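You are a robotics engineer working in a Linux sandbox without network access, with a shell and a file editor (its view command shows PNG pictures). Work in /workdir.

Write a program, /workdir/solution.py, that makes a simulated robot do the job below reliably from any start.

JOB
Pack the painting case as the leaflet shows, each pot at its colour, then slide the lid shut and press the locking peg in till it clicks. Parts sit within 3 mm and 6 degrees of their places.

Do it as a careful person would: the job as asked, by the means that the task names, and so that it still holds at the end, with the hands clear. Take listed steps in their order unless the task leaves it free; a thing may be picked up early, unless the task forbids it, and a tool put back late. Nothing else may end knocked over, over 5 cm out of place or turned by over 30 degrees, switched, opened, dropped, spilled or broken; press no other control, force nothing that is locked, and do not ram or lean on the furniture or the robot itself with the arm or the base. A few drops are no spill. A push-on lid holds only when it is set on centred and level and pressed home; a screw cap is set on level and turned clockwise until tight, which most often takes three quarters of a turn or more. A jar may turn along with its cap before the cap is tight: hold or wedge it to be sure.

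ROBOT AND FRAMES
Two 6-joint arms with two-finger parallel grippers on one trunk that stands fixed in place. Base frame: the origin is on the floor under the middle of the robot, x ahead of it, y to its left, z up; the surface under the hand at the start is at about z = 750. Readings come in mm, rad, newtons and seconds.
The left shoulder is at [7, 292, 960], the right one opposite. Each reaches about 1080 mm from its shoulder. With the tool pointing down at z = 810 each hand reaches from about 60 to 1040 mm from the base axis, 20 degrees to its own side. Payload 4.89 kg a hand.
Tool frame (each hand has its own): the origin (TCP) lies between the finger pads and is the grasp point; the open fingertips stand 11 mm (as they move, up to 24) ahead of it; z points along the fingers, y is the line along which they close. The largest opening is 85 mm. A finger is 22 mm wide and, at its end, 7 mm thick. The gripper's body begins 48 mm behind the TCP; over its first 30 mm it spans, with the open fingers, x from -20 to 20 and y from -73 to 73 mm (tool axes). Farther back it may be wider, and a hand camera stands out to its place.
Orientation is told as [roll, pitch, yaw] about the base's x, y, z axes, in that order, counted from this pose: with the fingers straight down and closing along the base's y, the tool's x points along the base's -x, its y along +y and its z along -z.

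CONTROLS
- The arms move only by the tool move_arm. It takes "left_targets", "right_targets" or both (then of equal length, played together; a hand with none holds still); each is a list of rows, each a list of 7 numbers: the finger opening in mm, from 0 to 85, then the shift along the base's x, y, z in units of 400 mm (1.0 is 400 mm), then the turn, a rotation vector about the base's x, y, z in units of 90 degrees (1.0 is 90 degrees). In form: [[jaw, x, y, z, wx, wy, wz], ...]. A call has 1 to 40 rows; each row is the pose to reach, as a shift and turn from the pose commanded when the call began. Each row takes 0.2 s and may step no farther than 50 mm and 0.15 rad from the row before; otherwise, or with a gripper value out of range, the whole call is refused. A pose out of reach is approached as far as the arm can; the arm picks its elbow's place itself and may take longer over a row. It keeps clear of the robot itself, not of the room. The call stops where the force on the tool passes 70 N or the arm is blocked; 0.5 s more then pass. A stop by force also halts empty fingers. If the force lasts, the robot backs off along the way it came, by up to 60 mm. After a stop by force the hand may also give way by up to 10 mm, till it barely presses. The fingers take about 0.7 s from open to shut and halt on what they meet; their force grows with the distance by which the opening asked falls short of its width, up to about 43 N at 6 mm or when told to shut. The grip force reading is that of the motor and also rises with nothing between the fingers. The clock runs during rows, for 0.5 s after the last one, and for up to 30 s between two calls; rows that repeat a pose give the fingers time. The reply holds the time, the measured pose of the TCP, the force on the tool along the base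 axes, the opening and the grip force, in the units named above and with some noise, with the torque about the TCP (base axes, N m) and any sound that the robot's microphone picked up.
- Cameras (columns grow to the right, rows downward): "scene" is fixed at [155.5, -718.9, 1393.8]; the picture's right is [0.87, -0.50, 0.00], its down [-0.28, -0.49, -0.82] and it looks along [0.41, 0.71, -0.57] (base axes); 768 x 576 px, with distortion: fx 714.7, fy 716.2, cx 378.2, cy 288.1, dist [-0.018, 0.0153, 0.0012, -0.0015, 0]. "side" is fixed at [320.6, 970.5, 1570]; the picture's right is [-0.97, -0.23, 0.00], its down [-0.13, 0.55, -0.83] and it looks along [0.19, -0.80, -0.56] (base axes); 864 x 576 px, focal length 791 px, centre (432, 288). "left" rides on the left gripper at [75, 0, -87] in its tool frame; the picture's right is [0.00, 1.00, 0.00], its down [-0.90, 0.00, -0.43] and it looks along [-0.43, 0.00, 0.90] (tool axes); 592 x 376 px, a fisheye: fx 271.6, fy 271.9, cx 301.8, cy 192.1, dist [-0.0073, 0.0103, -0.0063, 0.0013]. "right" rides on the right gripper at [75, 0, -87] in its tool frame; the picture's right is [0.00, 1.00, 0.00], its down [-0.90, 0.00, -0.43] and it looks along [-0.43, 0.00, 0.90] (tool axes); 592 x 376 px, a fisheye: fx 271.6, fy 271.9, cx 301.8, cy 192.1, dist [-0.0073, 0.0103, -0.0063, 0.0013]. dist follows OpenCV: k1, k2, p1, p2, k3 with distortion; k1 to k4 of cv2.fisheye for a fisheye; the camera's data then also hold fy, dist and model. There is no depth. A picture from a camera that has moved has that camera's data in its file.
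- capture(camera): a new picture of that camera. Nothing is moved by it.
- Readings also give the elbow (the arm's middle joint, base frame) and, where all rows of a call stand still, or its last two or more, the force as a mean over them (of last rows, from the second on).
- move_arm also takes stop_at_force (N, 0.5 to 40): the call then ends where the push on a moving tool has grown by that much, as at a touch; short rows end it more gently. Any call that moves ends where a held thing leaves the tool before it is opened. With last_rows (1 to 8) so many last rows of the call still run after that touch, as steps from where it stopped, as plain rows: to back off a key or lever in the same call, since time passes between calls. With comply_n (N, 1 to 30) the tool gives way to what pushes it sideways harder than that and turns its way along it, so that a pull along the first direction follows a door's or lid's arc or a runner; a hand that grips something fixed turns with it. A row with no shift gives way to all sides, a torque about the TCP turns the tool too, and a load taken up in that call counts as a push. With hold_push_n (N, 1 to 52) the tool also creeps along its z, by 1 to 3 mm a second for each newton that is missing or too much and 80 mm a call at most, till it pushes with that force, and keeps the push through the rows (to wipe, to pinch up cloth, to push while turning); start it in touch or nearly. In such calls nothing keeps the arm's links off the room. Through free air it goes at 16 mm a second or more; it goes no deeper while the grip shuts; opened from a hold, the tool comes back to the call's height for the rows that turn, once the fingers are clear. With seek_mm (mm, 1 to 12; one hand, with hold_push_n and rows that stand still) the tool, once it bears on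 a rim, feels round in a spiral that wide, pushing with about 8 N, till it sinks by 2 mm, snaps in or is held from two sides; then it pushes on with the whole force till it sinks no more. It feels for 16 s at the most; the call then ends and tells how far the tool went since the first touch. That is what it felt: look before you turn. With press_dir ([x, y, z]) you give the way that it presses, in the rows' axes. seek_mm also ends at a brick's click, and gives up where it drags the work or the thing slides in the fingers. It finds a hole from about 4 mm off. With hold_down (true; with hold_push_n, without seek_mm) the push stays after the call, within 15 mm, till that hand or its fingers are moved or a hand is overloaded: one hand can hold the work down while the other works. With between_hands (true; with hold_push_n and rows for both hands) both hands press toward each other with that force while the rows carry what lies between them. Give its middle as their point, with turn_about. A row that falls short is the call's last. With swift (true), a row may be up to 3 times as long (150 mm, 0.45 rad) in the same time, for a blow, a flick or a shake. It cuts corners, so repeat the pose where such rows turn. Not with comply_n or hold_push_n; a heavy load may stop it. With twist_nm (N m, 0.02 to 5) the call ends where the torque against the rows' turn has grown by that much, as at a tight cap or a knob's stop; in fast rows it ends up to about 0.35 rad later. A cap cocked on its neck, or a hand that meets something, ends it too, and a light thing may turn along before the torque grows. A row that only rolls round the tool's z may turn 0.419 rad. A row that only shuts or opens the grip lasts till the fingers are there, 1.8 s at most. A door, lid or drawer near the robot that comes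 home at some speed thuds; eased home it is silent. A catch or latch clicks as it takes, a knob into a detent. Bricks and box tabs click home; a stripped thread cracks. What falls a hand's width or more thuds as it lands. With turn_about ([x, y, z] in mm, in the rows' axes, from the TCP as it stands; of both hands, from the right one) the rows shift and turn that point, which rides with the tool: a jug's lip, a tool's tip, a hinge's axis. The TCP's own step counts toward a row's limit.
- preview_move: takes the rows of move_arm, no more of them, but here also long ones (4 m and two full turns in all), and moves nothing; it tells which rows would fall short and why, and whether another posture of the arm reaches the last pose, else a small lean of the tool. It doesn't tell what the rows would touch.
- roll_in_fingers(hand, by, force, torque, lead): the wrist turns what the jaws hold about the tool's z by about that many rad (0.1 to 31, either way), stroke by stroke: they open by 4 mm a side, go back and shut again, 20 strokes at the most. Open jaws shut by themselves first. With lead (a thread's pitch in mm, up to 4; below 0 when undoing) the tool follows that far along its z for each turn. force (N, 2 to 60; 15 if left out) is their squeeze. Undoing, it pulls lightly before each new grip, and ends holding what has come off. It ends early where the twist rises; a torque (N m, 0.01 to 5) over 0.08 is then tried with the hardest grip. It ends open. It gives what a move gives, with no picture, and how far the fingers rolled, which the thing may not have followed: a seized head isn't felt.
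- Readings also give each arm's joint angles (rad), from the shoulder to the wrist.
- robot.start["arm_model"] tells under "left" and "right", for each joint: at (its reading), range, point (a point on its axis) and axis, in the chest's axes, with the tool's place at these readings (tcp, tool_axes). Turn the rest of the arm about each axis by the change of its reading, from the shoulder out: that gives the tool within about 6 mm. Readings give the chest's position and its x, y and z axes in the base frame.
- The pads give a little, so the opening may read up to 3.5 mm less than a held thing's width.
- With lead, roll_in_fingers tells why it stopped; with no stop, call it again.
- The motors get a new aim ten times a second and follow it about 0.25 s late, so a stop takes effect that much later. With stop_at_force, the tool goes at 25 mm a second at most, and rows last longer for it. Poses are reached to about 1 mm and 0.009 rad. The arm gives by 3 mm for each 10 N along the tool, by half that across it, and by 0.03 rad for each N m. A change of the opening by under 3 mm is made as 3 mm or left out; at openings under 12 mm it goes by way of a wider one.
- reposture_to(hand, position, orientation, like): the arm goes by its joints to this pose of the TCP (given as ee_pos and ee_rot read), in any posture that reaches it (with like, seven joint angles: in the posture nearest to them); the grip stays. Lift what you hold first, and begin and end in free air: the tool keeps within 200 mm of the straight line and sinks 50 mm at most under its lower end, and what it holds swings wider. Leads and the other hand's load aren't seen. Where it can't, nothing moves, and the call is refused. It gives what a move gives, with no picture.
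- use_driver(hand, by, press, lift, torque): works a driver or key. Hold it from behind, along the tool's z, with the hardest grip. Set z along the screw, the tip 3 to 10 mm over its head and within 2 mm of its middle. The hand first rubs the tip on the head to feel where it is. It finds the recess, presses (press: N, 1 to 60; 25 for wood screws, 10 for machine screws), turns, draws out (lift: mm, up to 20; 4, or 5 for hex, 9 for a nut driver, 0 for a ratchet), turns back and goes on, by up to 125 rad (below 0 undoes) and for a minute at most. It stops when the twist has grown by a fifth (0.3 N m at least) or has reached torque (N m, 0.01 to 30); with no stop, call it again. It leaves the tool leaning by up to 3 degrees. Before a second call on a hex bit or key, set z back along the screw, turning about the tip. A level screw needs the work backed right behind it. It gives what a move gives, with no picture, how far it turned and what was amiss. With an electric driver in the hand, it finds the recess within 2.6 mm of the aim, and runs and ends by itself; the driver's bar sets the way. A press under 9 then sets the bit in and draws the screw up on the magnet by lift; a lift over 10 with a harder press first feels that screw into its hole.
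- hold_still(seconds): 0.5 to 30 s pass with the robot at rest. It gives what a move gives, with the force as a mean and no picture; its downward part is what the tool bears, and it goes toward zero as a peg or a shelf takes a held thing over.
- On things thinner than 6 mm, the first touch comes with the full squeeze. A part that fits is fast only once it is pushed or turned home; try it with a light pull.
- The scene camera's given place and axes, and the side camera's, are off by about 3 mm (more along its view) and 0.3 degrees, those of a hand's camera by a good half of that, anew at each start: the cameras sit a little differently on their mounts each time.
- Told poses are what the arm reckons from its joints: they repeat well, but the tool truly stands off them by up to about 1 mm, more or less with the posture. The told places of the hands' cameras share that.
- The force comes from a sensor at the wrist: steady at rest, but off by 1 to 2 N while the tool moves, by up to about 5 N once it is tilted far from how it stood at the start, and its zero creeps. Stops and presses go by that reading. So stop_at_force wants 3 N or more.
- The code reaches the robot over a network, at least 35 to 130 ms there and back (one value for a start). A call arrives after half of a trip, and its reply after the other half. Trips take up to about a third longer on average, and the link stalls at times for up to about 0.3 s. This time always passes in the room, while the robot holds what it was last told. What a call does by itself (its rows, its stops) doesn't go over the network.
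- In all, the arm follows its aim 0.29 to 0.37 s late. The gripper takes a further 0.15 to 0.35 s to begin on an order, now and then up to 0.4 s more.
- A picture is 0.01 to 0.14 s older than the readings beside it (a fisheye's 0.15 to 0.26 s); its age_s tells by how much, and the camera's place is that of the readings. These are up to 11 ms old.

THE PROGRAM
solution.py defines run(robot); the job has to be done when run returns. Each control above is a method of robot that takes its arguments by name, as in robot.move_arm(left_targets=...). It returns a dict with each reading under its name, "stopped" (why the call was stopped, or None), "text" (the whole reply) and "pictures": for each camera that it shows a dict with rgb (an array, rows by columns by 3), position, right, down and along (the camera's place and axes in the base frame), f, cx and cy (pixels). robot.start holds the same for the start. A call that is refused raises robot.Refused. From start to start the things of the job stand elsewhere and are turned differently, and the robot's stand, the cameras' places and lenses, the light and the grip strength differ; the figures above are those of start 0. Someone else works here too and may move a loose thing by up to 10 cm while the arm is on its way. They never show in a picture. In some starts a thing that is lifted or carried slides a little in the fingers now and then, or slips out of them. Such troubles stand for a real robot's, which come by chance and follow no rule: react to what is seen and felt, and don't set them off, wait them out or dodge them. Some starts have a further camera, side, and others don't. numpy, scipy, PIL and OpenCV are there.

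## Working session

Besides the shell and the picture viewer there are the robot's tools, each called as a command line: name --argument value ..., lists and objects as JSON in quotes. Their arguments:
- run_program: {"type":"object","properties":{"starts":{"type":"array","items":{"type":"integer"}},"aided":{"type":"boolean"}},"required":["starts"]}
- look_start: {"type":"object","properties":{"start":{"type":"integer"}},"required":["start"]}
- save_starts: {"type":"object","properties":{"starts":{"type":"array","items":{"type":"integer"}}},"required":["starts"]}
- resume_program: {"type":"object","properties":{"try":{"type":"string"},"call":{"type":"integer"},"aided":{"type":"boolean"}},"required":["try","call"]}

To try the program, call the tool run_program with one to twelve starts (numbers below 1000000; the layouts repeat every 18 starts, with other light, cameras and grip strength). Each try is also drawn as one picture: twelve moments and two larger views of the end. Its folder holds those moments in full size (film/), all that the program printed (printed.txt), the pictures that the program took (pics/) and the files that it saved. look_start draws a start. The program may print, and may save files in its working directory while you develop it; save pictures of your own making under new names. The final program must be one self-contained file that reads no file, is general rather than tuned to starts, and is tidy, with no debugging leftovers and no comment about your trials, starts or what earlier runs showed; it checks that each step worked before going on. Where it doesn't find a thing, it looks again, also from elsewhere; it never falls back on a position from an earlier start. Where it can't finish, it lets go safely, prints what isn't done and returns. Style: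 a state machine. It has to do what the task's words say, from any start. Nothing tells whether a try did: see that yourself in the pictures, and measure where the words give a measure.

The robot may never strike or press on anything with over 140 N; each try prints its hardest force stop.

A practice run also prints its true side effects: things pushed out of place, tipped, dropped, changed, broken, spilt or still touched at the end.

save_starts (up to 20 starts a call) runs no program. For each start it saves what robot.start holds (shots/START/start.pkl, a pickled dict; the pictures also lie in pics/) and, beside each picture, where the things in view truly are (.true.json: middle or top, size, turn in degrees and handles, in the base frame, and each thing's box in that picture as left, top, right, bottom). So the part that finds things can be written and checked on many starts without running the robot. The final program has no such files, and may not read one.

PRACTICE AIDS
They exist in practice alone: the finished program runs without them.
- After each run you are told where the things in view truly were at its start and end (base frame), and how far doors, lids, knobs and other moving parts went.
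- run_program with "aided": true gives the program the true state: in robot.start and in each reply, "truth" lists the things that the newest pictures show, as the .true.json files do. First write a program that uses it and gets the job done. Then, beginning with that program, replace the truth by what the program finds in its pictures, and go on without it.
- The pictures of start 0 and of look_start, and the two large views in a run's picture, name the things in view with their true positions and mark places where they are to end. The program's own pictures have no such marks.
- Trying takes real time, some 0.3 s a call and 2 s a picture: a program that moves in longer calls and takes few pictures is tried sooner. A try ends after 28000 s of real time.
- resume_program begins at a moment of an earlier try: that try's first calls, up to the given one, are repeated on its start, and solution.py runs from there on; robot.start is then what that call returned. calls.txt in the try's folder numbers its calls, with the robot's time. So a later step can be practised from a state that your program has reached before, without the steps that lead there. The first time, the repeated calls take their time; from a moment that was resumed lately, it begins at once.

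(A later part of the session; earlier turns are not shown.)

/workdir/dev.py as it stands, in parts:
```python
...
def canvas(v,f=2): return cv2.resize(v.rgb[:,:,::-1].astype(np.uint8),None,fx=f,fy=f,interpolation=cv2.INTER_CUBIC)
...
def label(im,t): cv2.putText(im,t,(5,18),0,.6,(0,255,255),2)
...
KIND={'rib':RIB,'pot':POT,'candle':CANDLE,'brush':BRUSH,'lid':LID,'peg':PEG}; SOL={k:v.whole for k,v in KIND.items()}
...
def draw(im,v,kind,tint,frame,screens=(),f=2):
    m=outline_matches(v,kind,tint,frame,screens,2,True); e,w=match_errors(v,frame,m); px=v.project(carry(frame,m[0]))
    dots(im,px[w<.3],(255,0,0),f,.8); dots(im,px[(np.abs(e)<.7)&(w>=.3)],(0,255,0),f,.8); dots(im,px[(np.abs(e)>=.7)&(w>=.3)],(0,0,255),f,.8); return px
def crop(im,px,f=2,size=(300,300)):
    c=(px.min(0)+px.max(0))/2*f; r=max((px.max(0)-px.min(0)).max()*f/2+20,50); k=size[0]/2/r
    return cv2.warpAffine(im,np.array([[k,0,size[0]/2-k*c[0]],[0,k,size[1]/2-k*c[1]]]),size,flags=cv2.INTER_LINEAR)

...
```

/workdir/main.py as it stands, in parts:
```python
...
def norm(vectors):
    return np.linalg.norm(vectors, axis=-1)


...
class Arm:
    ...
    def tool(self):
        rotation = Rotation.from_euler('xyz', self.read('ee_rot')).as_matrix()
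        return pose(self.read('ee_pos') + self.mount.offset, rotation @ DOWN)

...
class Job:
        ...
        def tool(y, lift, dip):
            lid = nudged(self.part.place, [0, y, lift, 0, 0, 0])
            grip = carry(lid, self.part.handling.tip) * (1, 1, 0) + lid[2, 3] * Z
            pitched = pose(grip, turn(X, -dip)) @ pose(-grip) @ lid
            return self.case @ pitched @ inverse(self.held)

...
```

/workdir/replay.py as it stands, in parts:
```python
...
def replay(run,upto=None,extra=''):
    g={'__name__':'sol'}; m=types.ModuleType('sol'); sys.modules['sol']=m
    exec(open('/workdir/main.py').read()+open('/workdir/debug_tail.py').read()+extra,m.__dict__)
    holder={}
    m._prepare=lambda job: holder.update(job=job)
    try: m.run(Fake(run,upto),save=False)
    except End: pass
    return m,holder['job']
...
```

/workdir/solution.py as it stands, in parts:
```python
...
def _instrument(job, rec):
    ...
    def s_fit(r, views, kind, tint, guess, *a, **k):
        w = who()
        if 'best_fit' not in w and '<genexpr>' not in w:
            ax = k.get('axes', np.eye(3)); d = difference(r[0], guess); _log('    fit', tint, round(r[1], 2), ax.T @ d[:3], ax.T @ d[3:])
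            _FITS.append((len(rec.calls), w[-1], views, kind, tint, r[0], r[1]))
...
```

```bash
cd /workdir && cat src/h_grips.py
```

```text
# ---------------------------------------------------------------------------------------------
# Where the parts belong and how they are gripped
# ---------------------------------------------------------------------------------------------


@dataclass
class Handling:
    width: float            # between the fingers
    tip: tuple              # the fingertips in the part's axes (a rod's: above and along it)
    spare: float            # by how much the fingers open wider on their way down
    depth: float            # from the first possible touch down to the seat
    inspect: tuple          # from its place to where it is seen against a plain ground
    search: list            # shifts in the case's axes to try when it doesn't go in


def spiral(radii):
    return [radius * spoke[:2] for radius in radii for spoke in circle(1, 0, 4)[[1, 3, 0, 2]]]


HANDLING = {
    'rib': Handling(6, (0, 0, -5), 16, 43, (22, 24), []),
    'pot': Handling(28, (0, 0, 5.6), 14, 8, (0, -75), spiral((0.8, 1.5))),
    'candle': Handling(22, (0, -5, 8), 14, 17, (0, 12), [(1, 0), (-1, 0)]),
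    'brush': Handling(9, (0, -3, 8), 14, 10, (0, 12), [(0.8, 0), (-0.8, 0), (1.6, 0), (-1.6, 0)]),
    'lid': Handling(14, (0, -27, 4), 18, 0, (0, 0), []),
    'peg': Handling(15, (0, 0, 3.5), 14, 16, (0, 0), spiral((0.6, 1.2)))}

# A rib barely fits between the rails, so one corner goes first and leans on its rail: the shift
# towards that rail, the height above the seat and the tilt.
RIB_ENTRY = [(-0.8, 51, 4), (-0.8, 41.5, 4), (2.1, 41.5, 4), (1.9, 35, 2), (1.7, 28, 1), (1, 22, 0)]

# Grips on a part that has fallen over: the fingertips along its axis and beside it, the hand's
# lean from that side towards the part's top, the width, and what is to be done with the part.
RESCUES = {('rib', 'lying'): [(0, 3.5, 30, 46.6, 'stand'), (8, -1.5, 0, 46.6, 'move')],
           ('pot', 'lying'): [(9, -3, 30, 28, 'stand'), (6, -5, 0, 28, 'move')],
           ('pot', 'overturned'): [(0, 3, -60, 26, 'lay'), (-3, 0, -90, 26, 'move')],
           ('peg', 'lying'): [(2, 0.5, 30, 15, 'pack'), (8, -4, 0, 15, 'move')],
           ('peg', 'overturned'): [(9, 3.5, -60, 15, 'lay'), (11, 0, -90, 15, 'move')]}


@dataclass(eq=False)
class Part:
    name: str
    kind: Kind
    tint: str
    place: np.ndarray       # in the case's axes
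    yaws: tuple             # of the hand that may set it in, in the case's axes
    packed: bool = False
    setbacks: int = 0

    @property
    def handling(self):
        return HANDLING[self.kind.name]


def leaflet_steps(colours):
    """The parts in the leaflet's order, given the colours of the wells."""
    lengthwise = turn(X, -90)
    return [
        *(Part('rib', RIB, 'brown', pose((0, slot, 18)), (0,)) for slot in RIB_SLOTS),
        *(Part(f'{colour} pot', POT, colour, pose((*well, 20.5)), (90,))
          for colour, well in zip(colours, WELLS)),
        *(Part('candle', CANDLE, 'white', pose((x, -38.8, 25), lengthwise), (90, -90))
          for x in (35, -35)),
        Part('brush', BRUSH, 'purple', pose((0, -36.4, 26), lengthwise), (90, -90)),
        Part('lid', LID, 'pink', pose((0, -3, 41)), (90, -90)),
        Part('peg', PEG, 'brass', pose((0, -117, 43)), (-90,))]


def equivalent(kind, frame, other):
    """Of the poses in which the part looks as it does in frame, the one nearest to other."""
    if kind.round:
        return pose(frame[:3, 3], shortest_turn(other[:3, 2], frame[:3, 2]) @ other[:3, :3])
    if kind is RIB and frame[:3, 0] @ other[:3, 0] < 0:
        return frame @ pose(rotation=turn(Z, 180))
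    return frame


def squared(kind, held):
    """A part's pose in the tool's axes once the closing fingers have centred and squared it."""
    rotation = held[:3, :3]
    if kind.round:
        correction = shortest_turn(rotation[:, 2], rotation[:, 2] * (1, 0, 1))
    else:
        across = rotation[:, np.abs(rotation[1]).argmax()]
        correction = shortest_turn(across, np.sign(across[1]) * Y)
    return pose(held[:3, 3] * (1, 0, 1), correction @ rotation)


def deviation(kind, frame, goal):
    """How far a part is from a goal, in mm and in degrees."""
    step = difference(equivalent(kind, frame, goal), goal)
    return norm(step[:3]), norm(step[3:])


@dataclass
class Grip:
    tool: np.ndarray
    width: float
    purpose: str            # pack, or set down on the board: move, stand or lay
    top: np.ndarray         # what is to point up when the part is set down, in the tool's axes


def grips_at(tip, up, closing, width, purpose, top):
    """The grip with the fingertips at a point, with the hand either way round."""
    for across in (unit(np.cross(up, closing)), -unit(np.cross(up, closing))):
        rotation = np.array([across, np.cross(across, up), -up]).T
        tool = pose(tip + finger_reach(width) * up, rotation)
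        yield Grip(tool, width, purpose, top @ rotation)


def direct_grips(part, frame):
    """Grips on a part that lies or stands as it will in the case."""
    kind, width, tip = part.kind, part.handling.width, part.handling.tip
    centre, axis = frame[:3, 3], frame[:3, 2]
    if kind.long_axis is Z:
        up = unit(Z - axis[2] * axis)
        holds = [(centre + tip[1] * up + (tip[2] + slide) * axis, np.cross(up, axis))
                 for slide in (0, -7, 7)]
    elif kind.round:
        up, holds = axis, [(carry(frame, tip), closing) for closing in circle(1, 0, 36)[:18]]
    else:
        up, holds = axis, [(carry(frame, tip), np.cross(axis, frame[:3, :3] @ kind.long_axis))]
    for spot, closing in holds:
        yield from grips_at(spot, up, closing, width, 'pack', up)


def rescue_grips(part, frame):
    """Grips on a part that has fallen over. The camera is low now and high after the turn."""
    axis = frame[:3, 2]
    if axis[2] < -0.8:
        posture, sides = 'overturned', unit(np.cross(circle(1, 0, 18), axis))
    elif part.kind.round:
        posture, sides = 'lying', [unit(Z - axis[2] * axis)]
    else:
        posture, sides = 'lying', [frame[:3, 1] * np.sign(frame[2, 1])]
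    for along, beside, lean, width, purpose in RESCUES.get((part.kind.name, posture), []):
        for side in sides:
            up = np.cos(np.radians(lean)) * side + np.sin(np.radians(lean)) * axis
            tip = frame[:3, 3] + along * axis + beside * side
            top = {'move': up, 'lay': side}.get(purpose, axis)
            for grip in grips_at(tip, up, np.cross(axis, side), width, purpose, top):
                if grip.top[0] > -0.1:
                    yield grip


def all_grips(part, frame):
    fallen = part.kind.long_axis is not Z and frame[2, 2] < 0.8
    grips = (rescue_grips if fallen else direct_grips)(part, frame)
    return [grip for grip in grips if angle_between(grip.tool[:3, 2], -Z) < 42]


def clearance(tool, opening, obstacles):
    """The least gap between the hand on its last stretch down and the obstacles."""
    points = carry(tool, hand_solid(opening).edges)
    points = points[points[:, 2] < points[:, 2].min() + 75]
    gaps = [solid.distance(frame, points).min() for solid, frame in obstacles
            if norm(frame[:2, 3] - tool[:2, 3]) < 220]
    return min(gaps, default=np.inf)
```

```bash
cd /workdir && cat src/i_job.py
```

```text
# ---------------------------------------------------------------------------------------------
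# The job. Each state is a method that returns the next state.
# ---------------------------------------------------------------------------------------------

MOST_SETBACKS = 8
GOOD_FIT = 0.5
OVERVIEWS = [(x, y, 1060) for y in (40, 300, -220) for x in (600, 480, 700)]
STATIONS = [(-75, 220), (-75, -240), (-75, 0), (-170, -240), (-170, 220), (-170, 0),
            (30, -260), (30, 240), (-75, -400), (-75, 400)]


class GiveUp(Exception):
    """The job can't be finished."""


class Job:
    def __init__(self, robot):
        self.robot = robot
        self.readings = dict(robot.start)
        self.left, self.right = (Arm(robot, side, self.readings) for side in ('left', 'right'))
        self.arm = self.left
        self.case = None
        self.parts = []
        self.part = None
        self.sightings = {tint: [] for tint in TINTS}     # for each tint, the poses of its loose parts as last seen
        self.whereabouts = None  # the pose of the part in work, as last seen
        self.grip = None        # the tool pose from which to grip it
        self.held = None        # its pose in the tool's axes
        self.misses = 0         # how often it failed to go in since it was gripped
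        self.troubled = False   # whether the packed parts may have been disturbed

    def run(self):
        state = self.find_case
        while state:
            try:
                state = state()
            except (Setback, self.robot.Refused) as setback:
                print(f'{self.part.name if self.part else "case"}: {setback}')
                state = self.recover
            except GiveUp as reason:
                print(f'Stopping: {reason}')
                state = self.finish

    # What is known about the room ------------------------------------------------------------

    def at(self, x, y, z, yaw=0):
        """An upright tool pose in the case's axes."""
        return self.case @ upright_tool((x, y, z), yaw)

    def packed_solids(self):
        return [(part.kind.whole, self.case @ part.place) for part in self.parts if part.packed]

    def loose_solids(self, apart_from=None):
        kinds = {part.tint: part.kind for part in self.parts}
        return [(kinds[tint].whole, frame) for tint, frames in self.sightings.items()
                for frame in frames if not (tint == self.part.tint and apart_from is not None
                                            and norm(frame[:3, 3] - apart_from[:3, 3]) < 15)]

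    def surroundings(self, apart_from=None):
        return [(CASE, self.case), *self.packed_solids(), *self.loose_solids(apart_from)]

    def floor_under(self, point):
        """The height of what a thing at this point would rest on."""
        x, y, _ = carry(inverse(self.case), point)
        if abs(x) < 66 and abs(y) < 124:
            closed = any(part.packed and part.kind is LID for part in self.parts)
            return self.case[2, 3] + (43 if closed else 15)
        on_board = abs(x + 45) < 170 and abs(y - 4) < 380
        return self.case[2, 3] - (0 if on_board else BOARD_THICKNESS)

    def within_bounds(self, point):
        x, y, _ = carry(inverse(self.case), point)
        return -340 < x < 200 and abs(y) < 540

    def shares(self, view, tint):
        """Where the picture has a tint, apart from known things that have much the same."""
        known = [(view.hand, view.tool, 2)]
        known += [(part.kind.whole, self.case @ part.place, 2) for part in self.parts
                  if part.packed and (tint in (part.tint, 'brass'))]
        known += [(RING, self.case @ part.place, 2) for part in self.parts
                  if part.kind is POT and not part.packed and tint in (part.tint, 'brass')]
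        if tint in ('brown', 'brass'):
            known += [(WALLS, self.case, 2)]
            known += [(part.kind.whole, frame, 4) for part in self.parts
                      if part.tint not in (tint, 'brass') for frame in self.sightings[part.tint]]
        unknown = ~np.any([view.mask(*thing) for thing in known], axis=0)
        return cv2.GaussianBlur(view.tint(tint) * unknown, (0, 0), 1.0)

    def starts(self, view, kind, shares, pixels):
        """The most promising poses for a patch of colour, if it has a fitting size and place."""
        spots = view.on_plane(pixels, self.case[2, 3] + 10)
        middle, size = spots.mean(0), norm(np.ptp(spots, axis=0)) / kind.length
        if not (self.within_bounds(middle) and view.faces(middle) and 0.25 < size < 3):
            return []
        ranked = sorted(guesses(view, kind, shares, pixels, self.floor_under(middle)),
                        key=lambda guess: -guess[0])
        return [frame for merit, frame in ranked[:6] if merit > max(0.2, 0.7 * ranked[0][0])]

    def find_all(self, view, kind, tint, screens):
        """The parts of one kind and tint that a picture shows, the likeliest first."""
        shares, found = self.shares(view, tint), []
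        for pixels in itertools.islice(blobs(shares), 10):
            while len(pixels) >= 30:
                starts = self.starts(view, kind, shares, pixels)
                frame, quality = best_fit([view], kind, tint, starts[:4], screens)
                if quality > GOOD_FIT:
                    quality *= likeness(view, kind, tint, frame)
                if quality <= GOOD_FIT:
                    break
                found.append((quality, frame))
                explained = view.mask(kind.whole, frame)
                shares[explained] = 0
                rest = pixels[~explained[pixels[:, 1], pixels[:, 0]]]
                pixels = rest if len(rest) < 0.8 * len(pixels) else []
        return [frame for _, frame in sorted(found, key=lambda pair: -pair[0])]

    def scan(self, view):
        """Updates the sightings of all loose parts from a picture."""
        screens = [(CASE, self.case), *self.packed_solids()]
        loose = [part for part in self.parts if not part.packed]
        loose.sort(key=lambda part: (part.kind is PEG, part.kind is RIB))
        for tint, kind in {part.tint: part.kind for part in loose}.items():
            found = self.find_all(view, kind, tint, screens)
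            unseen = [frame for frame in self.sightings[tint]
                      if all(norm(frame[:2, 3] - new[:2, 3]) > 20 for new in found)
                      and not (view.faces(frame[:3, 3]) and
                               view.sees(carry(frame, kind.whole.edges[::7]), screens, 15).all())]
            self.sightings[tint] = (found + unseen)[:sum(part.tint == tint for part in loose)]

    def sight_case(self, view, extra=()):
        """Follows the case, which has play on its board, and gives the fit's support."""
        case, share = fit_case(view, self.case, [*self.packed_solids(), *extra])
        if share > 0.6:
            self.case = case
        return share > 0.6

    # Moving about ----------------------------------------------------------------------------

    def other(self, arm):
        return self.right if arm is self.left else self.left

    def ceiling(self):
        """The height over which nothing stands."""
        return 8 + max(carry(frame, solid.corners)[:, 2].max() for solid, frame in
                       [(CASE, self.case), *self.packed_solids(), *self.loose_solids()])

    def lifted(self, tool, opening, load=None):
        """The tool pose raised, if need be, till the hand and its load clear everything."""
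        points = hand_solid(opening).corners
        if load is not None:
            points = np.vstack([points, load])
        return shifted(tool, max(0, self.ceiling() - carry(tool, points)[:, 2].min()) * Z)

    def travel(self, arm, goal, opening=None, rest=3):
        """Up, across and down to a goal, with whatever the hand holds."""
        laden = arm.gripped_width is not None
        load = carry(self.held, self.part.kind.whole.corners) if laden else None
        start, end = (self.lifted(tool, min(arm.width, 28), load) for tool in (arm.tool, goal))
        if start[2, 3] > arm.tool[2, 3] + 2:
            arm.reach(start, pace=12 if laden else 30)
        slow = laden and self.part.kind is LID
        arm.reach(end, goal, opening=opening, pace=25 if laden else 45,
                  twist=3.5 if slow else 8, rest=rest)

    def park(self, arm):
        spot = upright_tool(self.case[:3, 3] + (-60, 370 * arm.sign, 220), 0)
        if norm(spot[:3, 3] - arm.tool[:3, 3]) > 20:
            self.travel(arm, spot, WIDE_OPEN, rest=0)

    def work_at(self, point):
        """Takes the hand on the side of a point, and gets the other out of its way."""
        offset = point[1] - self.case[1, 3]
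        if abs(offset) > 150:
            self.arm = self.left if offset > 0 else self.right
        self.park(self.other(self.arm))

    # States: getting to know the room --------------------------------------------------------

    def find_case(self):
        views = itertools.chain(
            (arm.view(self.robot.start['pictures'][arm.side]) for arm in (self.left, self.right)),
            map(self.overview, OVERVIEWS))
        self.case = next((case for case in map(spot_case, views) if case is not None), None)
        if self.case is None:
            raise GiveUp('the case was not found')
        return self.calibrate

    def overview(self, position):
        arm = self.left if position[1] > 0 else self.right
        idle = self.other(arm)
        idle.move(upright_tool((550, 430 * idle.sign, 1060), 0))
        arm.move(upright_tool(position, 0), rest=3)
        return arm.look()

    def calibrate(self):
        """Each hand looks at the case from four sides, then over its half of the board."""
        for arm, station in ((self.right, STATIONS[1]), (self.left, STATIONS[0])):
            self.arm = arm
            self.park(self.other(arm))
            views = []
            for y, yaw, roll in ((-30, -90, 0), (0, 0, 22), (0, 0, -22), (50, 90, 0)):
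                self.travel(arm, nudged(self.at(0, y, 105, yaw), [0, 0, 0, roll, 0, 0]), WIDE_OPEN)
                views.append(arm.look())
            case, share = calibrate(views, self.case)
            if share < 0.6:
                raise GiveUp('the case was not seen well')
            arm.mount.cast = board_cast(views[1], case)
            if self.parts:
                arm.mount.offset = self.case[:3, 3] - case[:3, 3]
                arm.aim = shifted(arm.aim, arm.mount.offset)
            else:
                self.case, self.parts = case, leaflet_steps(well_colours(views[-1], case))
                self.part = self.parts[0]
            self.survey(station)
        return self.choose

    def survey(self, station):
        self.work_at(carry(self.case, (*station, 0)))
        self.travel(self.arm, self.at(*station, 215), WIDE_OPEN)
        self.scan(self.arm.look())

    # States: one part after the other --------------------------------------------------------

    def choose(self):
        self.part = next((part for part in self.parts if not part.packed), None)
        if self.part is None:
            return self.finish
        self.whereabouts = self.case @ self.part.place
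        return self.review if self.part.kind is LID and self.troubled else self.search

    def review(self):
        """After trouble, makes sure before the lid goes on that all is still in its place."""
        self.troubled = False
        self.work_at(self.case[:3, 3])
        self.travel(self.arm, self.at(0, 50, 130, 90), WIDE_OPEN)
        view = self.arm.look()
        self.sight_case(view)
        for part in self.parts:
            part.packed = part.packed and self.looks_packed(view, part)
        return self.choose

    def search(self):
        """Goes by the nearest sighting of the part, or looks round for it."""
        part, last = self.part, self.whereabouts[:3, 3]
        x, y, _ = carry(inverse(self.case), last)
        for station in sorted(STATIONS, key=lambda station: norm(np.subtract(station, (x, y)))):
            if not self.sightings[part.tint]:
                self.survey(station)
        if not self.sightings[part.tint]:
            raise GiveUp(f'the {part.name} was not found')
        self.sightings[part.tint].sort(key=lambda frame: norm(frame[:3, 3] - last))
        self.whereabouts = self.sightings[part.tint][0]
        return self.locate

    def plan_grip(self):
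        """The grip on the part with room for the fingers and the least turn of the wrist."""
        part, frame = self.part, self.whereabouts
        obstacles = [(WALLS, self.case), *self.packed_solids(), *self.loose_solids(frame)]

        def merit(grip):
            room = min(clearance(grip.tool, grip.width + part.handling.spare, obstacles), 5)
            cost = abs(lean_and_yaw(grip.tool)[3] - part.yaws[0]) / 900
            if grip.purpose == 'pack':
                cost += abs(lean_and_yaw(self.seat(inverse(grip.tool) @ frame))[3]
                            - part.yaws[0]) / 200
            return room - cost - 3.5 * (grip.purpose == 'move')

        grips = [grip for grip in all_grips(part, frame) if self.arm.can_turn_to(grip.tool)]
        if not grips:
            self.sightings[part.tint] = self.sightings[part.tint][1:]
            raise Setback('it lies so that it cannot be gripped')
        return max(grips, key=merit)

    def locate(self):
        """Looks at the part from aside and from right above its grip."""
        self.work_at(self.whereabouts[:3, 3])
        arm, views = self.arm, []
        for _ in range(5):
            self.grip = self.plan_grip()
            opening = self.grip.width + self.part.handling.spare
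            hover = self.lifted(self.grip.tool @ pose((0, 0, -45)), opening)
            if len(views) > 1 and norm(difference(hover, arm.tool)) < 16:
                return self.grasp
            if not views:
                inward = np.sign(hover[:3, 1] @ (self.case[:3, 3] - hover[:3, 3]) + 1e-6)
                hover, opening = shifted(hover, 55 * inward * hover[:3, 1] + 35 * Z), WIDE_OPEN
            self.travel(arm, hover, opening)
            views.append(arm.look())
            self.measure(views)
        raise Setback('it was not seen well')

    def measure(self, views):
        """Finds the part near where it was last seen, in all views at once."""
        part, last = self.part, self.whereabouts
        starts = [last]
        for view in views[-2:]:
            shares, pixel = self.shares(view, part.tint), view.project(last[:3, 3])
            patches = sorted(blobs(shares), key=lambda pixels: norm(pixels - pixel).min())
            for pixels in patches[:1]:
                starts += self.starts(view, part.kind, shares, pixels)
        screens = self.surroundings(last)
        frame, quality = best_fit(views, part.kind, part.tint, starts, screens)
        others = [seen for seen in self.sightings[part.tint]
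                  if min(norm(seen[:3, 3] - near[:3, 3]) for near in (last, frame)) > 15]
        if quality < GOOD_FIT:
            self.sightings[part.tint] = others
            raise Setback('it is not where it was last seen')
        self.whereabouts, self.sightings[part.tint] = frame, [frame, *others]

    def grasp(self):
        arm, part, grip = self.arm, self.part, self.grip
        if self.in_place(part, self.whereabouts):
            return self.note_packed
        arm.move(grip.tool @ pose((0, 0, -45)), grip.tool, pace=5, stop_at_force=5)
        if norm(arm.tool[:3, 3] - grip.tool[:3, 3]) > 2.5:
            raise Setback('the fingers met something on their way down')
        arm.move(opening=0)
        if abs(arm.width - grip.width + 0.4) > 1.6:
            raise Setback('the fingers did not close on it')
        arm.gripped_width, self.misses = arm.width, 0
        self.held = squared(part.kind, inverse(arm.tool) @ self.whereabouts)
        self.sightings[part.tint] = self.sightings[part.tint][1:]
        if grip.purpose != 'pack':
            return self.set_down
        return self.slide_lid if part.kind is LID else self.align

    def seat(self, held):
        """The tool pose that holds the part in its place."""
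        part = self.part
        goal, options = self.case @ part.place, []
        lean = turn(Y, -np.sign(part.place[0, 3]) * 9) if part.kind is CANDLE else np.eye(3)
        for yaw in part.yaws:
            wanted = self.case @ pose(rotation=lean) @ upright_tool((0, 0, 0), yaw)
            tool = equivalent(part.kind, goal, wanted @ held) @ inverse(held)
            options.append((norm(difference(tool, wanted)[3:]), tool))
        return min(options, key=lambda option: option[0])[1]

    def inspect(self):
        """Looks whether the part has slid in the fingers, and gives the picture."""
        arm, part = self.arm, self.part
        view = arm.look()

        def fit(pitch, spread, reaches):
            pivot = pose((0, 0, 15), turn(Y, pitch)) @ pose((0, 0, -15))
            return fit_part([view], part.kind, part.tint, view.tool @ pivot @ self.held, spread,
                            reaches=reaches, axes=view.tool[:3, :3])

        _, unmoved = fit(0, (0.1, 0.3, 0.1, 0.1, 0.1, 0.5), (3,))
        frame, quality = max((fit(pitch, (3, 0.5, 5, 0.5, 6, 1), (16, 8, 4))
                              for pitch in ((0,) if unmoved > 0.7 else (0, -12, 12, -24, 24))),
                             key=lambda result: result[1])
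        if quality > max(0.4, unmoved + 0.08 * (part.kind is not LID)):
            self.held = inverse(view.tool) @ frame
        return view

    def align(self):
        arm, part = self.arm, self.part
        load = carry(self.held, part.kind.whole.corners)
        spot = shifted(self.seat(self.held), self.case[:3, :2] @ part.handling.inspect)
        self.travel(arm, self.lifted(spot, arm.width, load))
        view = self.inspect()
        self.sight_case(view, [(part.kind.whole, view.tool @ self.held)])
        return self.enter_rib if part.kind is RIB else self.insert

    def enter_rib(self):
        """Brings the rib in between the rails. The two ribs lean on opposite sides."""
        arm, part = self.arm, self.part
        side = (-1) ** (self.parts.index(part) + self.misses)
        frame = equivalent(RIB, self.case @ part.place, self.seat(self.held) @ self.held)
        across, along = side * self.case[:3, 0], side * self.case[:3, 1]
        tools = [nudged(frame, np.r_[shift * across + height * Z, tilt * along]) @ inverse(self.held)
                 for shift, height, tilt in RIB_ENTRY]
        self.travel(arm, tools[0], rest=0)
        arm.move(*tools[1:], shifted(tools[-1], -25 * Z), pace=2.5, stop_at_force=6)
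        if abs(arm.tool[2, 3] - self.seat(self.held)[2, 3]) > 3:
            return self.withdraw
        return self.release

    def insert(self):
        """Lowers the part by feel; where it lands beside its seat, tries a little aside."""
        arm, part = self.arm, self.part
        seat, entry = self.seat(self.held), part.handling.depth + 4
        self.travel(arm, shifted(seat, entry * Z), rest=0)
        for shift in [(0, 0), *part.handling.search]:
            goal = shifted(seat, self.case[:3, :2] @ shift)
            if any(shift):
                arm.move(shifted(arm.aim, 3 * Z), shifted(goal, entry * Z), pace=2, rest=1)
            arm.move(shifted(goal, -3 * Z), pace=2.5, stop_at_force=4)
            height = arm.tool[2, 3] - seat[2, 3]
            if height < (9 if part.kind is PEG else 2.5):
                return self.press_peg if part.kind is PEG else self.release
            entry = height + 3
        return self.withdraw

    def withdraw(self):
        self.misses += 1
        self.arm.reach(shifted(self.arm.aim, 25 * Z), pace=8)
        if self.misses > 3:
            raise Setback('it did not go into its place')
        return self.align

    def slide_lid(self):
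        """Lays the lid's nose between the rails and slides it along the grooves."""
        arm = self.arm

        def tool(y, lift, dip):
            lid = nudged(self.part.place, [0, y, lift, 0, 0, 0])
            grip = carry(lid, self.part.handling.tip) * (1, 1, 0) + lid[2, 3] * Z
            pitched = pose(grip, turn(X, -dip)) @ pose(-grip) @ lid
            return self.case @ pitched @ inverse(self.held)

        self.travel(arm, tool(-237, 18, 0))
        self.inspect()
        arm.reach(tool(-237, 5, 0), pace=10)
        arm.move(tool(-237, 1.2, 0.8), pace=2, twist=0.5)
        arm.move(tool(-190, 1.2, 0.8), pace=4, stop_at_force=4)
        if not self.readings['stopped']:
            for y in (-120, -50, 4):
                if arm.move(tool(y, 0.5, 0), pace=5, stop_at_force=5):
                    break
        if carry(inverse(self.case), carry(arm.tool, self.held[:3, 3]))[1] < -8:
            raise GiveUp('the lid did not slide shut')
        return self.release

    def press_peg(self):
        self.arm.move(shifted(self.arm.aim, -20 * Z), pace=1.5, stop_at_force=32)
        return self.release

    def let_go(self):
        """Opens the fingers a little and draws the hand back."""
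        arm = self.arm
        self.whereabouts = arm.tool @ self.held
        arm.gripped_width = None
        arm.move(opening=max(13, arm.width + 8))
        arm.reach(arm.aim @ pose((0, 0, -35)), pace=15)

    def release(self):
        self.let_go()
        return self.check

    def in_place(self, part, frame):
        distance, angle = deviation(part.kind, frame, self.case @ part.place)
        return distance < 2.2 and angle < 4

    def looks_packed(self, view, part):
        place = self.case @ part.place
        screens = [(CASE, self.case), *((other.kind.whole, self.case @ other.place)
                                        for other in self.parts if other.packed and other is not part)]
        frame, quality = fit_part([view], part.kind, part.tint, place, (3, 3, 0.3, 0.3, 0.3, 2),
                                  screens, (5, 3))
        return quality > GOOD_FIT and self.in_place(part, frame)

    def check(self):
        arm, part = self.arm, self.part
        x, y, _ = part.place[:3, 3]
        self.travel(arm, self.at(x * 0.5, -60 if part.kind is LID else y + 15, 100, part.yaws[0]),
                    WIDE_OPEN)
        view = arm.look()
        self.sight_case(view, [(part.kind.whole, self.case @ part.place)])
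        if not self.looks_packed(view, part):
            raise Setback('it does not sit in its place')
        return self.note_packed

    def note_packed(self):
        self.part.packed = True
        self.sightings[self.part.tint] = [frame for frame in self.sightings[self.part.tint]
                                          if norm(frame[:3, 3] - self.whereabouts[:3, 3]) > 15]
        return self.choose

    # States: trouble and the end -------------------------------------------------------------

    def free_spot(self, view, tool):
        """A shift along the board that puts the held part and the hand on bare board."""
        board = carry(self.case, box(np.arange(-205, 120, 8), np.arange(-365, 380, 8), [0]))
        load = (self.part.kind.whole, view.tool @ self.held)
        bare = view.sees(board, [(CASE, self.case), load])
        bare &= sample(view.tint('grey'), view.project(board)) > 0.5
        taken = KDTree(board[~bare, :2])
        points = carry(tool, np.vstack([hand_solid(self.arm.width + 8).edges[::3],
                                        carry(self.held, self.part.kind.whole.edges[::3])]))
        low = points[points[:, 2] < self.case[2, 3] + 55, :2]
        spots = carry(self.case, box(np.arange(-150, 61, 15), self.arm.sign * np.arange(150, 331, 15), [0]))
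        middle = spots.mean(0)
        return max(spots, key=lambda spot: min(taken.query(low + spot[:2])[0].min(), 30)
                   - norm(spot - middle) / 30) * (1, 1, 0)

    def set_down(self):
        """Stands or lays the held part on the board, so that it can be gripped anew."""
        arm, part = self.arm, self.part
        self.park(self.other(arm))
        self.travel(arm, self.at(-60, 240 * arm.sign, 200))
        view = self.inspect()
        tools = [upright_tool((0, 0, 0), arm.sign * yaw) for yaw in (100, 10)]
        tools = [pose(rotation=shortest_turn(tool[:3, :3] @ self.grip.top, Z)) @ tool for tool in tools]
        tool = tools[int((tools[0] @ self.held)[0, 2] > 0.7)]
        corners = carry(tool @ self.held, part.kind.whole.corners)
        tool = shifted(tool, (*-corners.mean(0)[:2], self.case[2, 3] - corners[:, 2].min()))
        tool = shifted(tool, self.free_spot(view, tool))
        self.travel(arm, shifted(tool, 12 * Z), rest=0)
        arm.move(shifted(tool, -6 * Z), pace=2, stop_at_force=3)
        self.let_go()
        self.sightings[part.tint].insert(0, self.whereabouts)
        part.setbacks += 0.5
        return self.search

    def recover(self):
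        """Frees the hand and looks where the part has got to."""
        arm, part = self.arm, self.part
        if part is None:
            raise GiveUp('the case could not be reached')
        part.setbacks += 1
        self.troubled = True
        if part.setbacks > MOST_SETBACKS:
            raise GiveUp(f'the {part.name} could not be put in its place')
        if arm.gripped_width is not None:
            return self.set_down
        if arm.opening == 0:
            self.whereabouts = pose(arm.tool[:3, 3])
            arm.move(opening=self.grip.width + 10)
        x, y, _ = carry(inverse(self.case), self.whereabouts[:3, 3])
        self.survey((np.clip(x, -170, 30), np.clip(y, -400, 400)))
        return self.search

    def finish(self):
        for arm in (self.arm, self.other(self.arm)):
            arm.gripped_width = None
            arm.move(opening=min(WIDE_OPEN, arm.width + 8))
            if self.case is not None:
                self.park(arm)
        missing = [part.name for part in self.parts if not part.packed]
        print(f'Not in place: {", ".join(missing)}' if missing or not self.parts
              else 'The case is packed, shut and locked.')


def run(robot):
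    Job(robot).run()
```

```bash
cd /workdir && cat debug_tail.py mk.sh lg.sh replay.py dev.py v3.py; ls runs
```

```text
# ======================= development recorder (not part of the final program) =======================
import pickle as _pk, traceback as _tb, time as _time
np.set_printoptions(precision=2, suppress=True, linewidth=170)
_LOG = []
def _log(*a): _LOG.append(' '.join(str(x) for x in a))
class _Rec:
    def __init__(s, robot):
        s.r = robot; s.calls = []; s.start = robot.start; s.Refused = robot.Refused; s.job = None; s.truth = robot.start.get('truth')
    def __getattr__(s, name):
        f = getattr(s.r, name)
        def g(**kw):
            try: r = f(**kw)
            except s.Refused as e:
                s.calls.append((name, kw, str(e))); _log('   REFUSED', e); raise
            s.calls.append((name, kw, dict(r))); n = len(s.calls)
            if r.get('truth'): s.truth = r['truth']
            if name == 'capture': _log(f'  #{n} capture', kw['camera'])
            elif name == 'preview_move': _log(f'  #{n} preview', r['text'][:300])
            else:
                side = kw.get('hand') or ('left' if 'left_targets' in kw else 'right'); rows = kw.get(side + '_targets', [])
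                c = s.job.case[:3, 3] if s.job.case is not None else 0
                extra = [l[:150] for l in r['text'].split('\n') if l and not l.startswith(('left_', 'right_', 'chest', 'clock', 'left joints', 'right joints', 'stopped'))]
                _log(f"  #{n} {r['clock']} {side[0]}{len(rows)} p{np.array(r[side+'_ee_pos'])-c} r{np.degrees(r[side+'_ee_rot'])} F{r[side+'_force']} T{r[side+'_torque']} w{r[side+'_width']}",
                     {k: v for k, v in kw.items() if 'targets' not in k} or '', (r['stopped'] or '')[:45], extra or '')
            return r
        return g
def _rel(job, f):
    f = inverse(job.case) @ f; return f'{f[:3, 3]} z{f[:3, 2]} x{f[:3, 0]}'
def _instrument(job, rec):
    g = globals()
    def wrap(name, show):
        f = g.get('_o_' + name) or g[name]; g['_o_' + name] = f
        def w(*a, **k):
            r = f(*a, **k); show(r, *a, **k); return r
        g[name] = w
    def who(): return [f.name for f in _tb.extract_stack()[-6:-2]]
    def s_fit(r, views, kind, tint, guess, *a, **k):
        w = who()
        if 'best_fit' not in w:
            ax = k.get('axes', np.eye(3)); d = difference(r[0], guess); _log('    fit', tint, round(r[1], 2), ax.T @ d[:3], ax.T @ d[3:])
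            _FITS.append((len(rec.calls), w[-1], views, kind, tint, r[0], r[1]))
    def s_best(r, views, kind, tint, starts, screens):
        if r[0] is not None:
            _log('    best', tint, len(views), len(starts), round(r[1], 2), _rel(job, r[0])); _FITS.append((len(rec.calls), who()[-1], list(views), kind, tint, r[0], r[1]))
    wrap('fit_part', s_fit); wrap('best_fit', s_best)
    wrap('fit_case', lambda r, v, guess, *a, **k: _log('    case', round(r[1], 2), difference(r[0], guess)[[0, 1, 2, 5]]) if 'calibrate' not in who() else None)
    wrap('calibrate', lambda r, views, *a, **k: _log('    calib', round(r[1], 2), r[0][:3, 3], views[0].mount.error))
    for name in STATES:
        def mk(name, f):
            def w():
                o = ''
                if job.part and rec.truth and name in ('release', 'check', 'align', 'recover', 'note_packed', 'hand_over', 'search'):
                    ts = [t for t in rec.truth if t['name'].endswith(job.part.kind.name) and (job.part.kind is not POT or t['name'].startswith(job.part.tint))]
                    if ts:
                        t = min(ts, key=lambda t: norm(np.array(t['centre']) - job.arm.tool[:3, 3])); o = f"truth {np.array(t['centre']) - job.case[:3, 3]} {t['yaw']} {t['tilt']}"
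                _log('>', name, job.part.name if job.part else '', o); return f()
            return w
        if hasattr(job, name): setattr(job, name, mk(name, getattr(job, name)))
STATES = 'find_case calibrate choose search locate grasp align enter_rib withdraw set_down insert slide_lid carry_lid press_peg release check note_packed recover finish hand_over put_down review'.split()
_FITS = []
def run(robot, save=True):
    rec = _Rec(robot); job = rec.job = Job(rec); _instrument(job, rec); t = _time.process_time()
    import builtins
    globals()['print'] = lambda *a: (_log('!!', *a), builtins.print(len(rec.calls), *a))
    try:
        if '_prepare' in globals(): _prepare(job)
        job.run()
    except Exception: _log(_tb.format_exc()); builtins.print(_tb.format_exc()[-900:])
    finally:
        if save:
            _pk.dump((dict(robot.start), rec.calls), open('rec.pkl', 'wb')); open('log.txt', 'w').write('\n'.join(_LOG) + '\n')
        builtins.print('calls', len(rec.calls), 'cpu', round(_time.process_time() - t))
    return job
#!/bin/bash
# usage: mk.sh [clean | extra.py]
cd /workdir; python3 -c "import dev" || exit 1
if [ "$1" = clean ]; then cp main.py solution.py; else cat main.py debug_tail.py $1 > solution.py; fi
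python3 -m pyflakes main.py 2>/dev/null; wc -l main.py
#!/bin/bash
# lg.sh run from to : compact log slice by call number
python3 - "$@" <<'PY'
import sys,re
run,a,b=sys.argv[1],int(sys.argv[2]),int(sys.argv[3]); mode=sys.argv[4] if len(sys.argv)>4 else ''
n=0
for l in open(f'/workdir/runs/{run}/log.txt'):
    m=re.match(r'  #(\d+)',l)
    if m: n=int(m.group(1))
    if a<=n<=b:
        if m and 'q' in mode and 'stopped' not in l and 'heard' not in l: continue
        l=re.sub(r"\{'stop_at_force': (\d+)\}",r'sf\1',l); l=re.sub(r'stopped in row (\d+) \(\w+ hand\): ',r'STOP\1 ',l).replace('the force on th','').replace('the force on t','')
        if 't' not in mode: l=re.sub(r' T\[[^]]*\]','',l)
        l=re.sub(r'(\d+\.\d)\d+',r'\1',l) if m else l
        l=re.sub(r' +',' ',l).replace('[ ','[').replace(' ]',']')
        print(l.rstrip()[:150])
PY
"""offline replay of a recorded run (as long as the calls have the same kind)"""
import sys,pickle,types,numpy as np
import dev
from dev import *
class End(BaseException): pass
class Fake:
    class Refused(Exception): pass
    def __init__(s,run,upto=None):
        s.start,s.calls=pickle.load(open(f'/workdir/runs/{run}/rec.pkl','rb')); s.i=0; s.upto=upto or len(s.calls)
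    def __getattr__(s,name):
        def g(**kw):
            if s.i>=s.upto: raise End()
            n,k,r=s.calls[s.i]
            if n!=name or set(k)!=set(kw): print('diverged at',s.i+1,name,n); raise End()
            s.i+=1
            if isinstance(r,str): raise s.Refused(r)
            return r
        return g
def replay(run,upto=None,extra=''):
    g={'__name__':'sol'}; m=types.ModuleType('sol'); sys.modules['sol']=m
    exec(open('/workdir/main.py').read()+open('/workdir/debug_tail.py').read()+extra,m.__dict__)
    holder={}
    m._prepare=lambda job: holder.update(job=job)
    try: m.run(Fake(run,upto),save=False)
    except End: pass
    return m,holder['job']
def views_of(run,mounts=None):
    """all captures of a run as (call number, View, truth)"""
    start,calls=pickle.load(open(f'/workdir/runs/{run}/rec.pkl','rb')); rd=dict(start); out=[]
    arms={s:Arm(None,s,rd) for s in('left','right')}
    if mounts:
        for s in arms: arms[s].mount=mounts[s]
    for i,(n,k,r) in enumerate(calls):
        if isinstance(r,str): continue
        if n=='capture':
            if k['camera'] in arms: out.append((i+1,k['camera'],arms[k['camera']].view(r['pictures'][k['camera']]),r.get('truth')))
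        else: rd.update(r)
    return out
import sys,glob,pickle,numpy as np,cv2,importlib,types,os
def build(out='main.py'):
    s=''.join(open(f).read() for f in sorted(glob.glob('/workdir/src/*.py'))); open('/workdir/'+out,'w').write(s.rstrip('\n')+'\n')
build()
from main import *
import main
from mont import mont
def old(run): return pickle.load(open(f'/workdir/runs/{run}/shots.pkl','rb'))
def tool_of(s): return pose(s['tcp'],Rotation.from_euler('xyz',s['rot']).as_matrix()@np.diag([-1,1,-1]))
def oview(s,M): return View(s,M[s['cam']],tool_of(s),s['width'])
def truth(s,name,near=None):
    c=[t for t in s['truth'] if t['name']==name]
    if near is not None: c.sort(key=lambda t:norm(np.array(t['centre'])-near))
    return c[0] if c else None
def tcase(s):
    t=truth(s,'painting case'); return pose(np.array(t['centre'])-[0,0,24],turn(Z,t['yaw']+90))
def canvas(v,f=2): return cv2.resize(v.rgb[:,:,::-1].astype(np.uint8),None,fx=f,fy=f,interpolation=cv2.INTER_CUBIC)
def dots(im,px,col,f=2,r=1):
    for p in px: cv2.circle(im,tuple(np.rint(((p+.5)*f-.5)*8).astype(int)),int(r*8),col,-1,cv2.LINE_AA,3)
def label(im,t): cv2.putText(im,t,(5,18),0,.6,(0,255,255),2)
np.set_printoptions(precision=2,suppress=True,linewidth=170)
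KIND={'rib':RIB,'pot':POT,'candle':CANDLE,'brush':BRUSH,'lid':LID,'peg':PEG}; SOL={k:v.whole for k,v in KIND.items()}
def tpose(t):
    k=t['name'].split()[-1]; c=np.array(t['centre'])
    if k in('pot','peg'): return pose(c) if t['tilt']<3 else None
    if k=='rib': return pose(c,turn(Z,t['yaw']+90)) if t['tilt']<3 else None
    if k=='lid': return pose(c-[0,0,8],turn(Z,t['yaw']+90)) if t['tilt']<2 else None
    if k in('candle','brush'): return pose(c,turn(X,-90))

def tint_of(name): 
    k=name.split()[-1]; return name.split()[0] if k=='pot' else {'rib':'brown','candle':'white','brush':'purple','lid':'pink','peg':'brass'}[k]
def draw(im,v,kind,tint,frame,screens=(),f=2):
    m=outline_matches(v,kind,tint,frame,screens,2,True); e,w=match_errors(v,frame,m); px=v.project(carry(frame,m[0]))
    dots(im,px[w<.3],(255,0,0),f,.8); dots(im,px[(np.abs(e)<.7)&(w>=.3)],(0,255,0),f,.8); dots(im,px[(np.abs(e)>=.7)&(w>=.3)],(0,0,255),f,.8); return px
def crop(im,px,f=2,size=(300,300)):
    c=(px.min(0)+px.max(0))/2*f; r=max((px.max(0)-px.min(0)).max()*f/2+20,50); k=size[0]/2/r
    return cv2.warpAffine(im,np.array([[k,0,size[0]/2-k*c[0]],[0,k,size[1]/2-k*c[1]]]),size,flags=cv2.INTER_LINEAR)

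CAST={'006_start0':([.98,1,1.02],[.99,1,1.01]),'006_start4':([1,1,.99],[.94,1,1.06]),'006_start16':([.97,1,1.03],[.97,.99,1.04]),'006_start19':([1.06,.99,.95],[.99,1,1.01])}
def omounts(run):
    MM=pickle.load(open('/workdir/mounts.pkl','rb')); M={k:Mount() for k in MM[run]}
    for k in M: M[k].error=MM[run][k][0]; M[k].cast=np.array(CAST[run][k=='right'])
    return M
from replay import *
tiles=[]
for run in sys.argv[2:]:
    m,job=replay(run)
    for n,who,views,kind,tint,frame,q in m._FITS:
        if who=='fit' and kind.name in sys.argv[1]:
            v=views[0]; im=canvas(v,3); px=draw(im,v,KIND[kind.name],tint,frame,(),3); t=crop(im,px,3,(250,250)); label(t,f'{run[-1]} {n} {q:.2f}'); tiles.append((run,n,t))
    print('\n'.join(l for l in m._LOG if l.startswith(('    fit','    best','> align')) and any(k in l for k in ('red','green','blue','yellow')) and ' 1 ' not in l[:20])[:5000])
seen={};T=[]
for r,n,t in tiles:
    seen[r,n]=seen.get((r,n),0)+1
    if seen[r,n]==2: T.append(t)
T=T[:20]; T+=[np.zeros_like(T[0])]*(-len(T)%5)
cv2.imwrite('a.png',np.vstack([np.hstack(T[i:i+5]) for i in range(0,len(T),5)]))
002_start5
003_start16
004_start5
005_start5
006_start0
006_start16
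006_start19
006_start4
007_start0
007_start1
007_start2
007_start3
008_start0
008_start1
008_start2
009_start2
010_start2
011_start0
011_start1
011_start2
```

```bash
cd /workdir && cat > v3.py <<'E'
from replay import *
tiles=[]
for run in sys.argv[2:]:
    m,job=replay(run)
    seen={}
    for n,who,views,kind,tint,frame,q in m._FITS:
        if who in('fit','<genexpr>','inspect') or True:
            if kind.name in sys.argv[1] and len(views)==1 and norm(frame[:3,3]-views[0].tool[:3,3])<40:
                seen[n]=seen.get(n,0)+1
                if seen[n]<=2:
                    v=views[0]; im=canvas(v,4); px=draw(im,v,KIND[kind.name],tint,frame,(),4); t=crop(im,px,4,(330,330)); label(t,f'{run[-1]} {n} {who} {q:.2f}'); tiles.append(t)
T=tiles[:12]; T+=[np.zeros_like(T[0])]*(-len(T)%4)
cv2.imwrite('a.png',np.vstack([np.hstack(T[i:i+4]) for i in range(0,len(T),4)]))
E
time python3 v3.py pot 011_start2 011_start0
```

```text
212 green pot: it did not go into its place
295 rib: it is not where it was last seen
299 rib: it is not where it was last seen
303 rib: it is not where it was last seen
313 rib: it is not where it was last seen
334 rib: it is not where it was last seen
344 rib: the fingers met something on their way down
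352 rib: it is not where it was last seen
356 rib: it is not where it was last seen
360 rib: it is not where it was last seen
360 Stopping: the rib could not be put in its place
363 Not in place: rib, lid, peg
calls 363 cpu 31
238 lid: it does not sit in its place
252 Stopping: the lid did not slide shut
256 Not in place: lid, peg
calls 256 cpu 14
real	0m40.367s
user	0m45.535s
sys	0m0.799s
```

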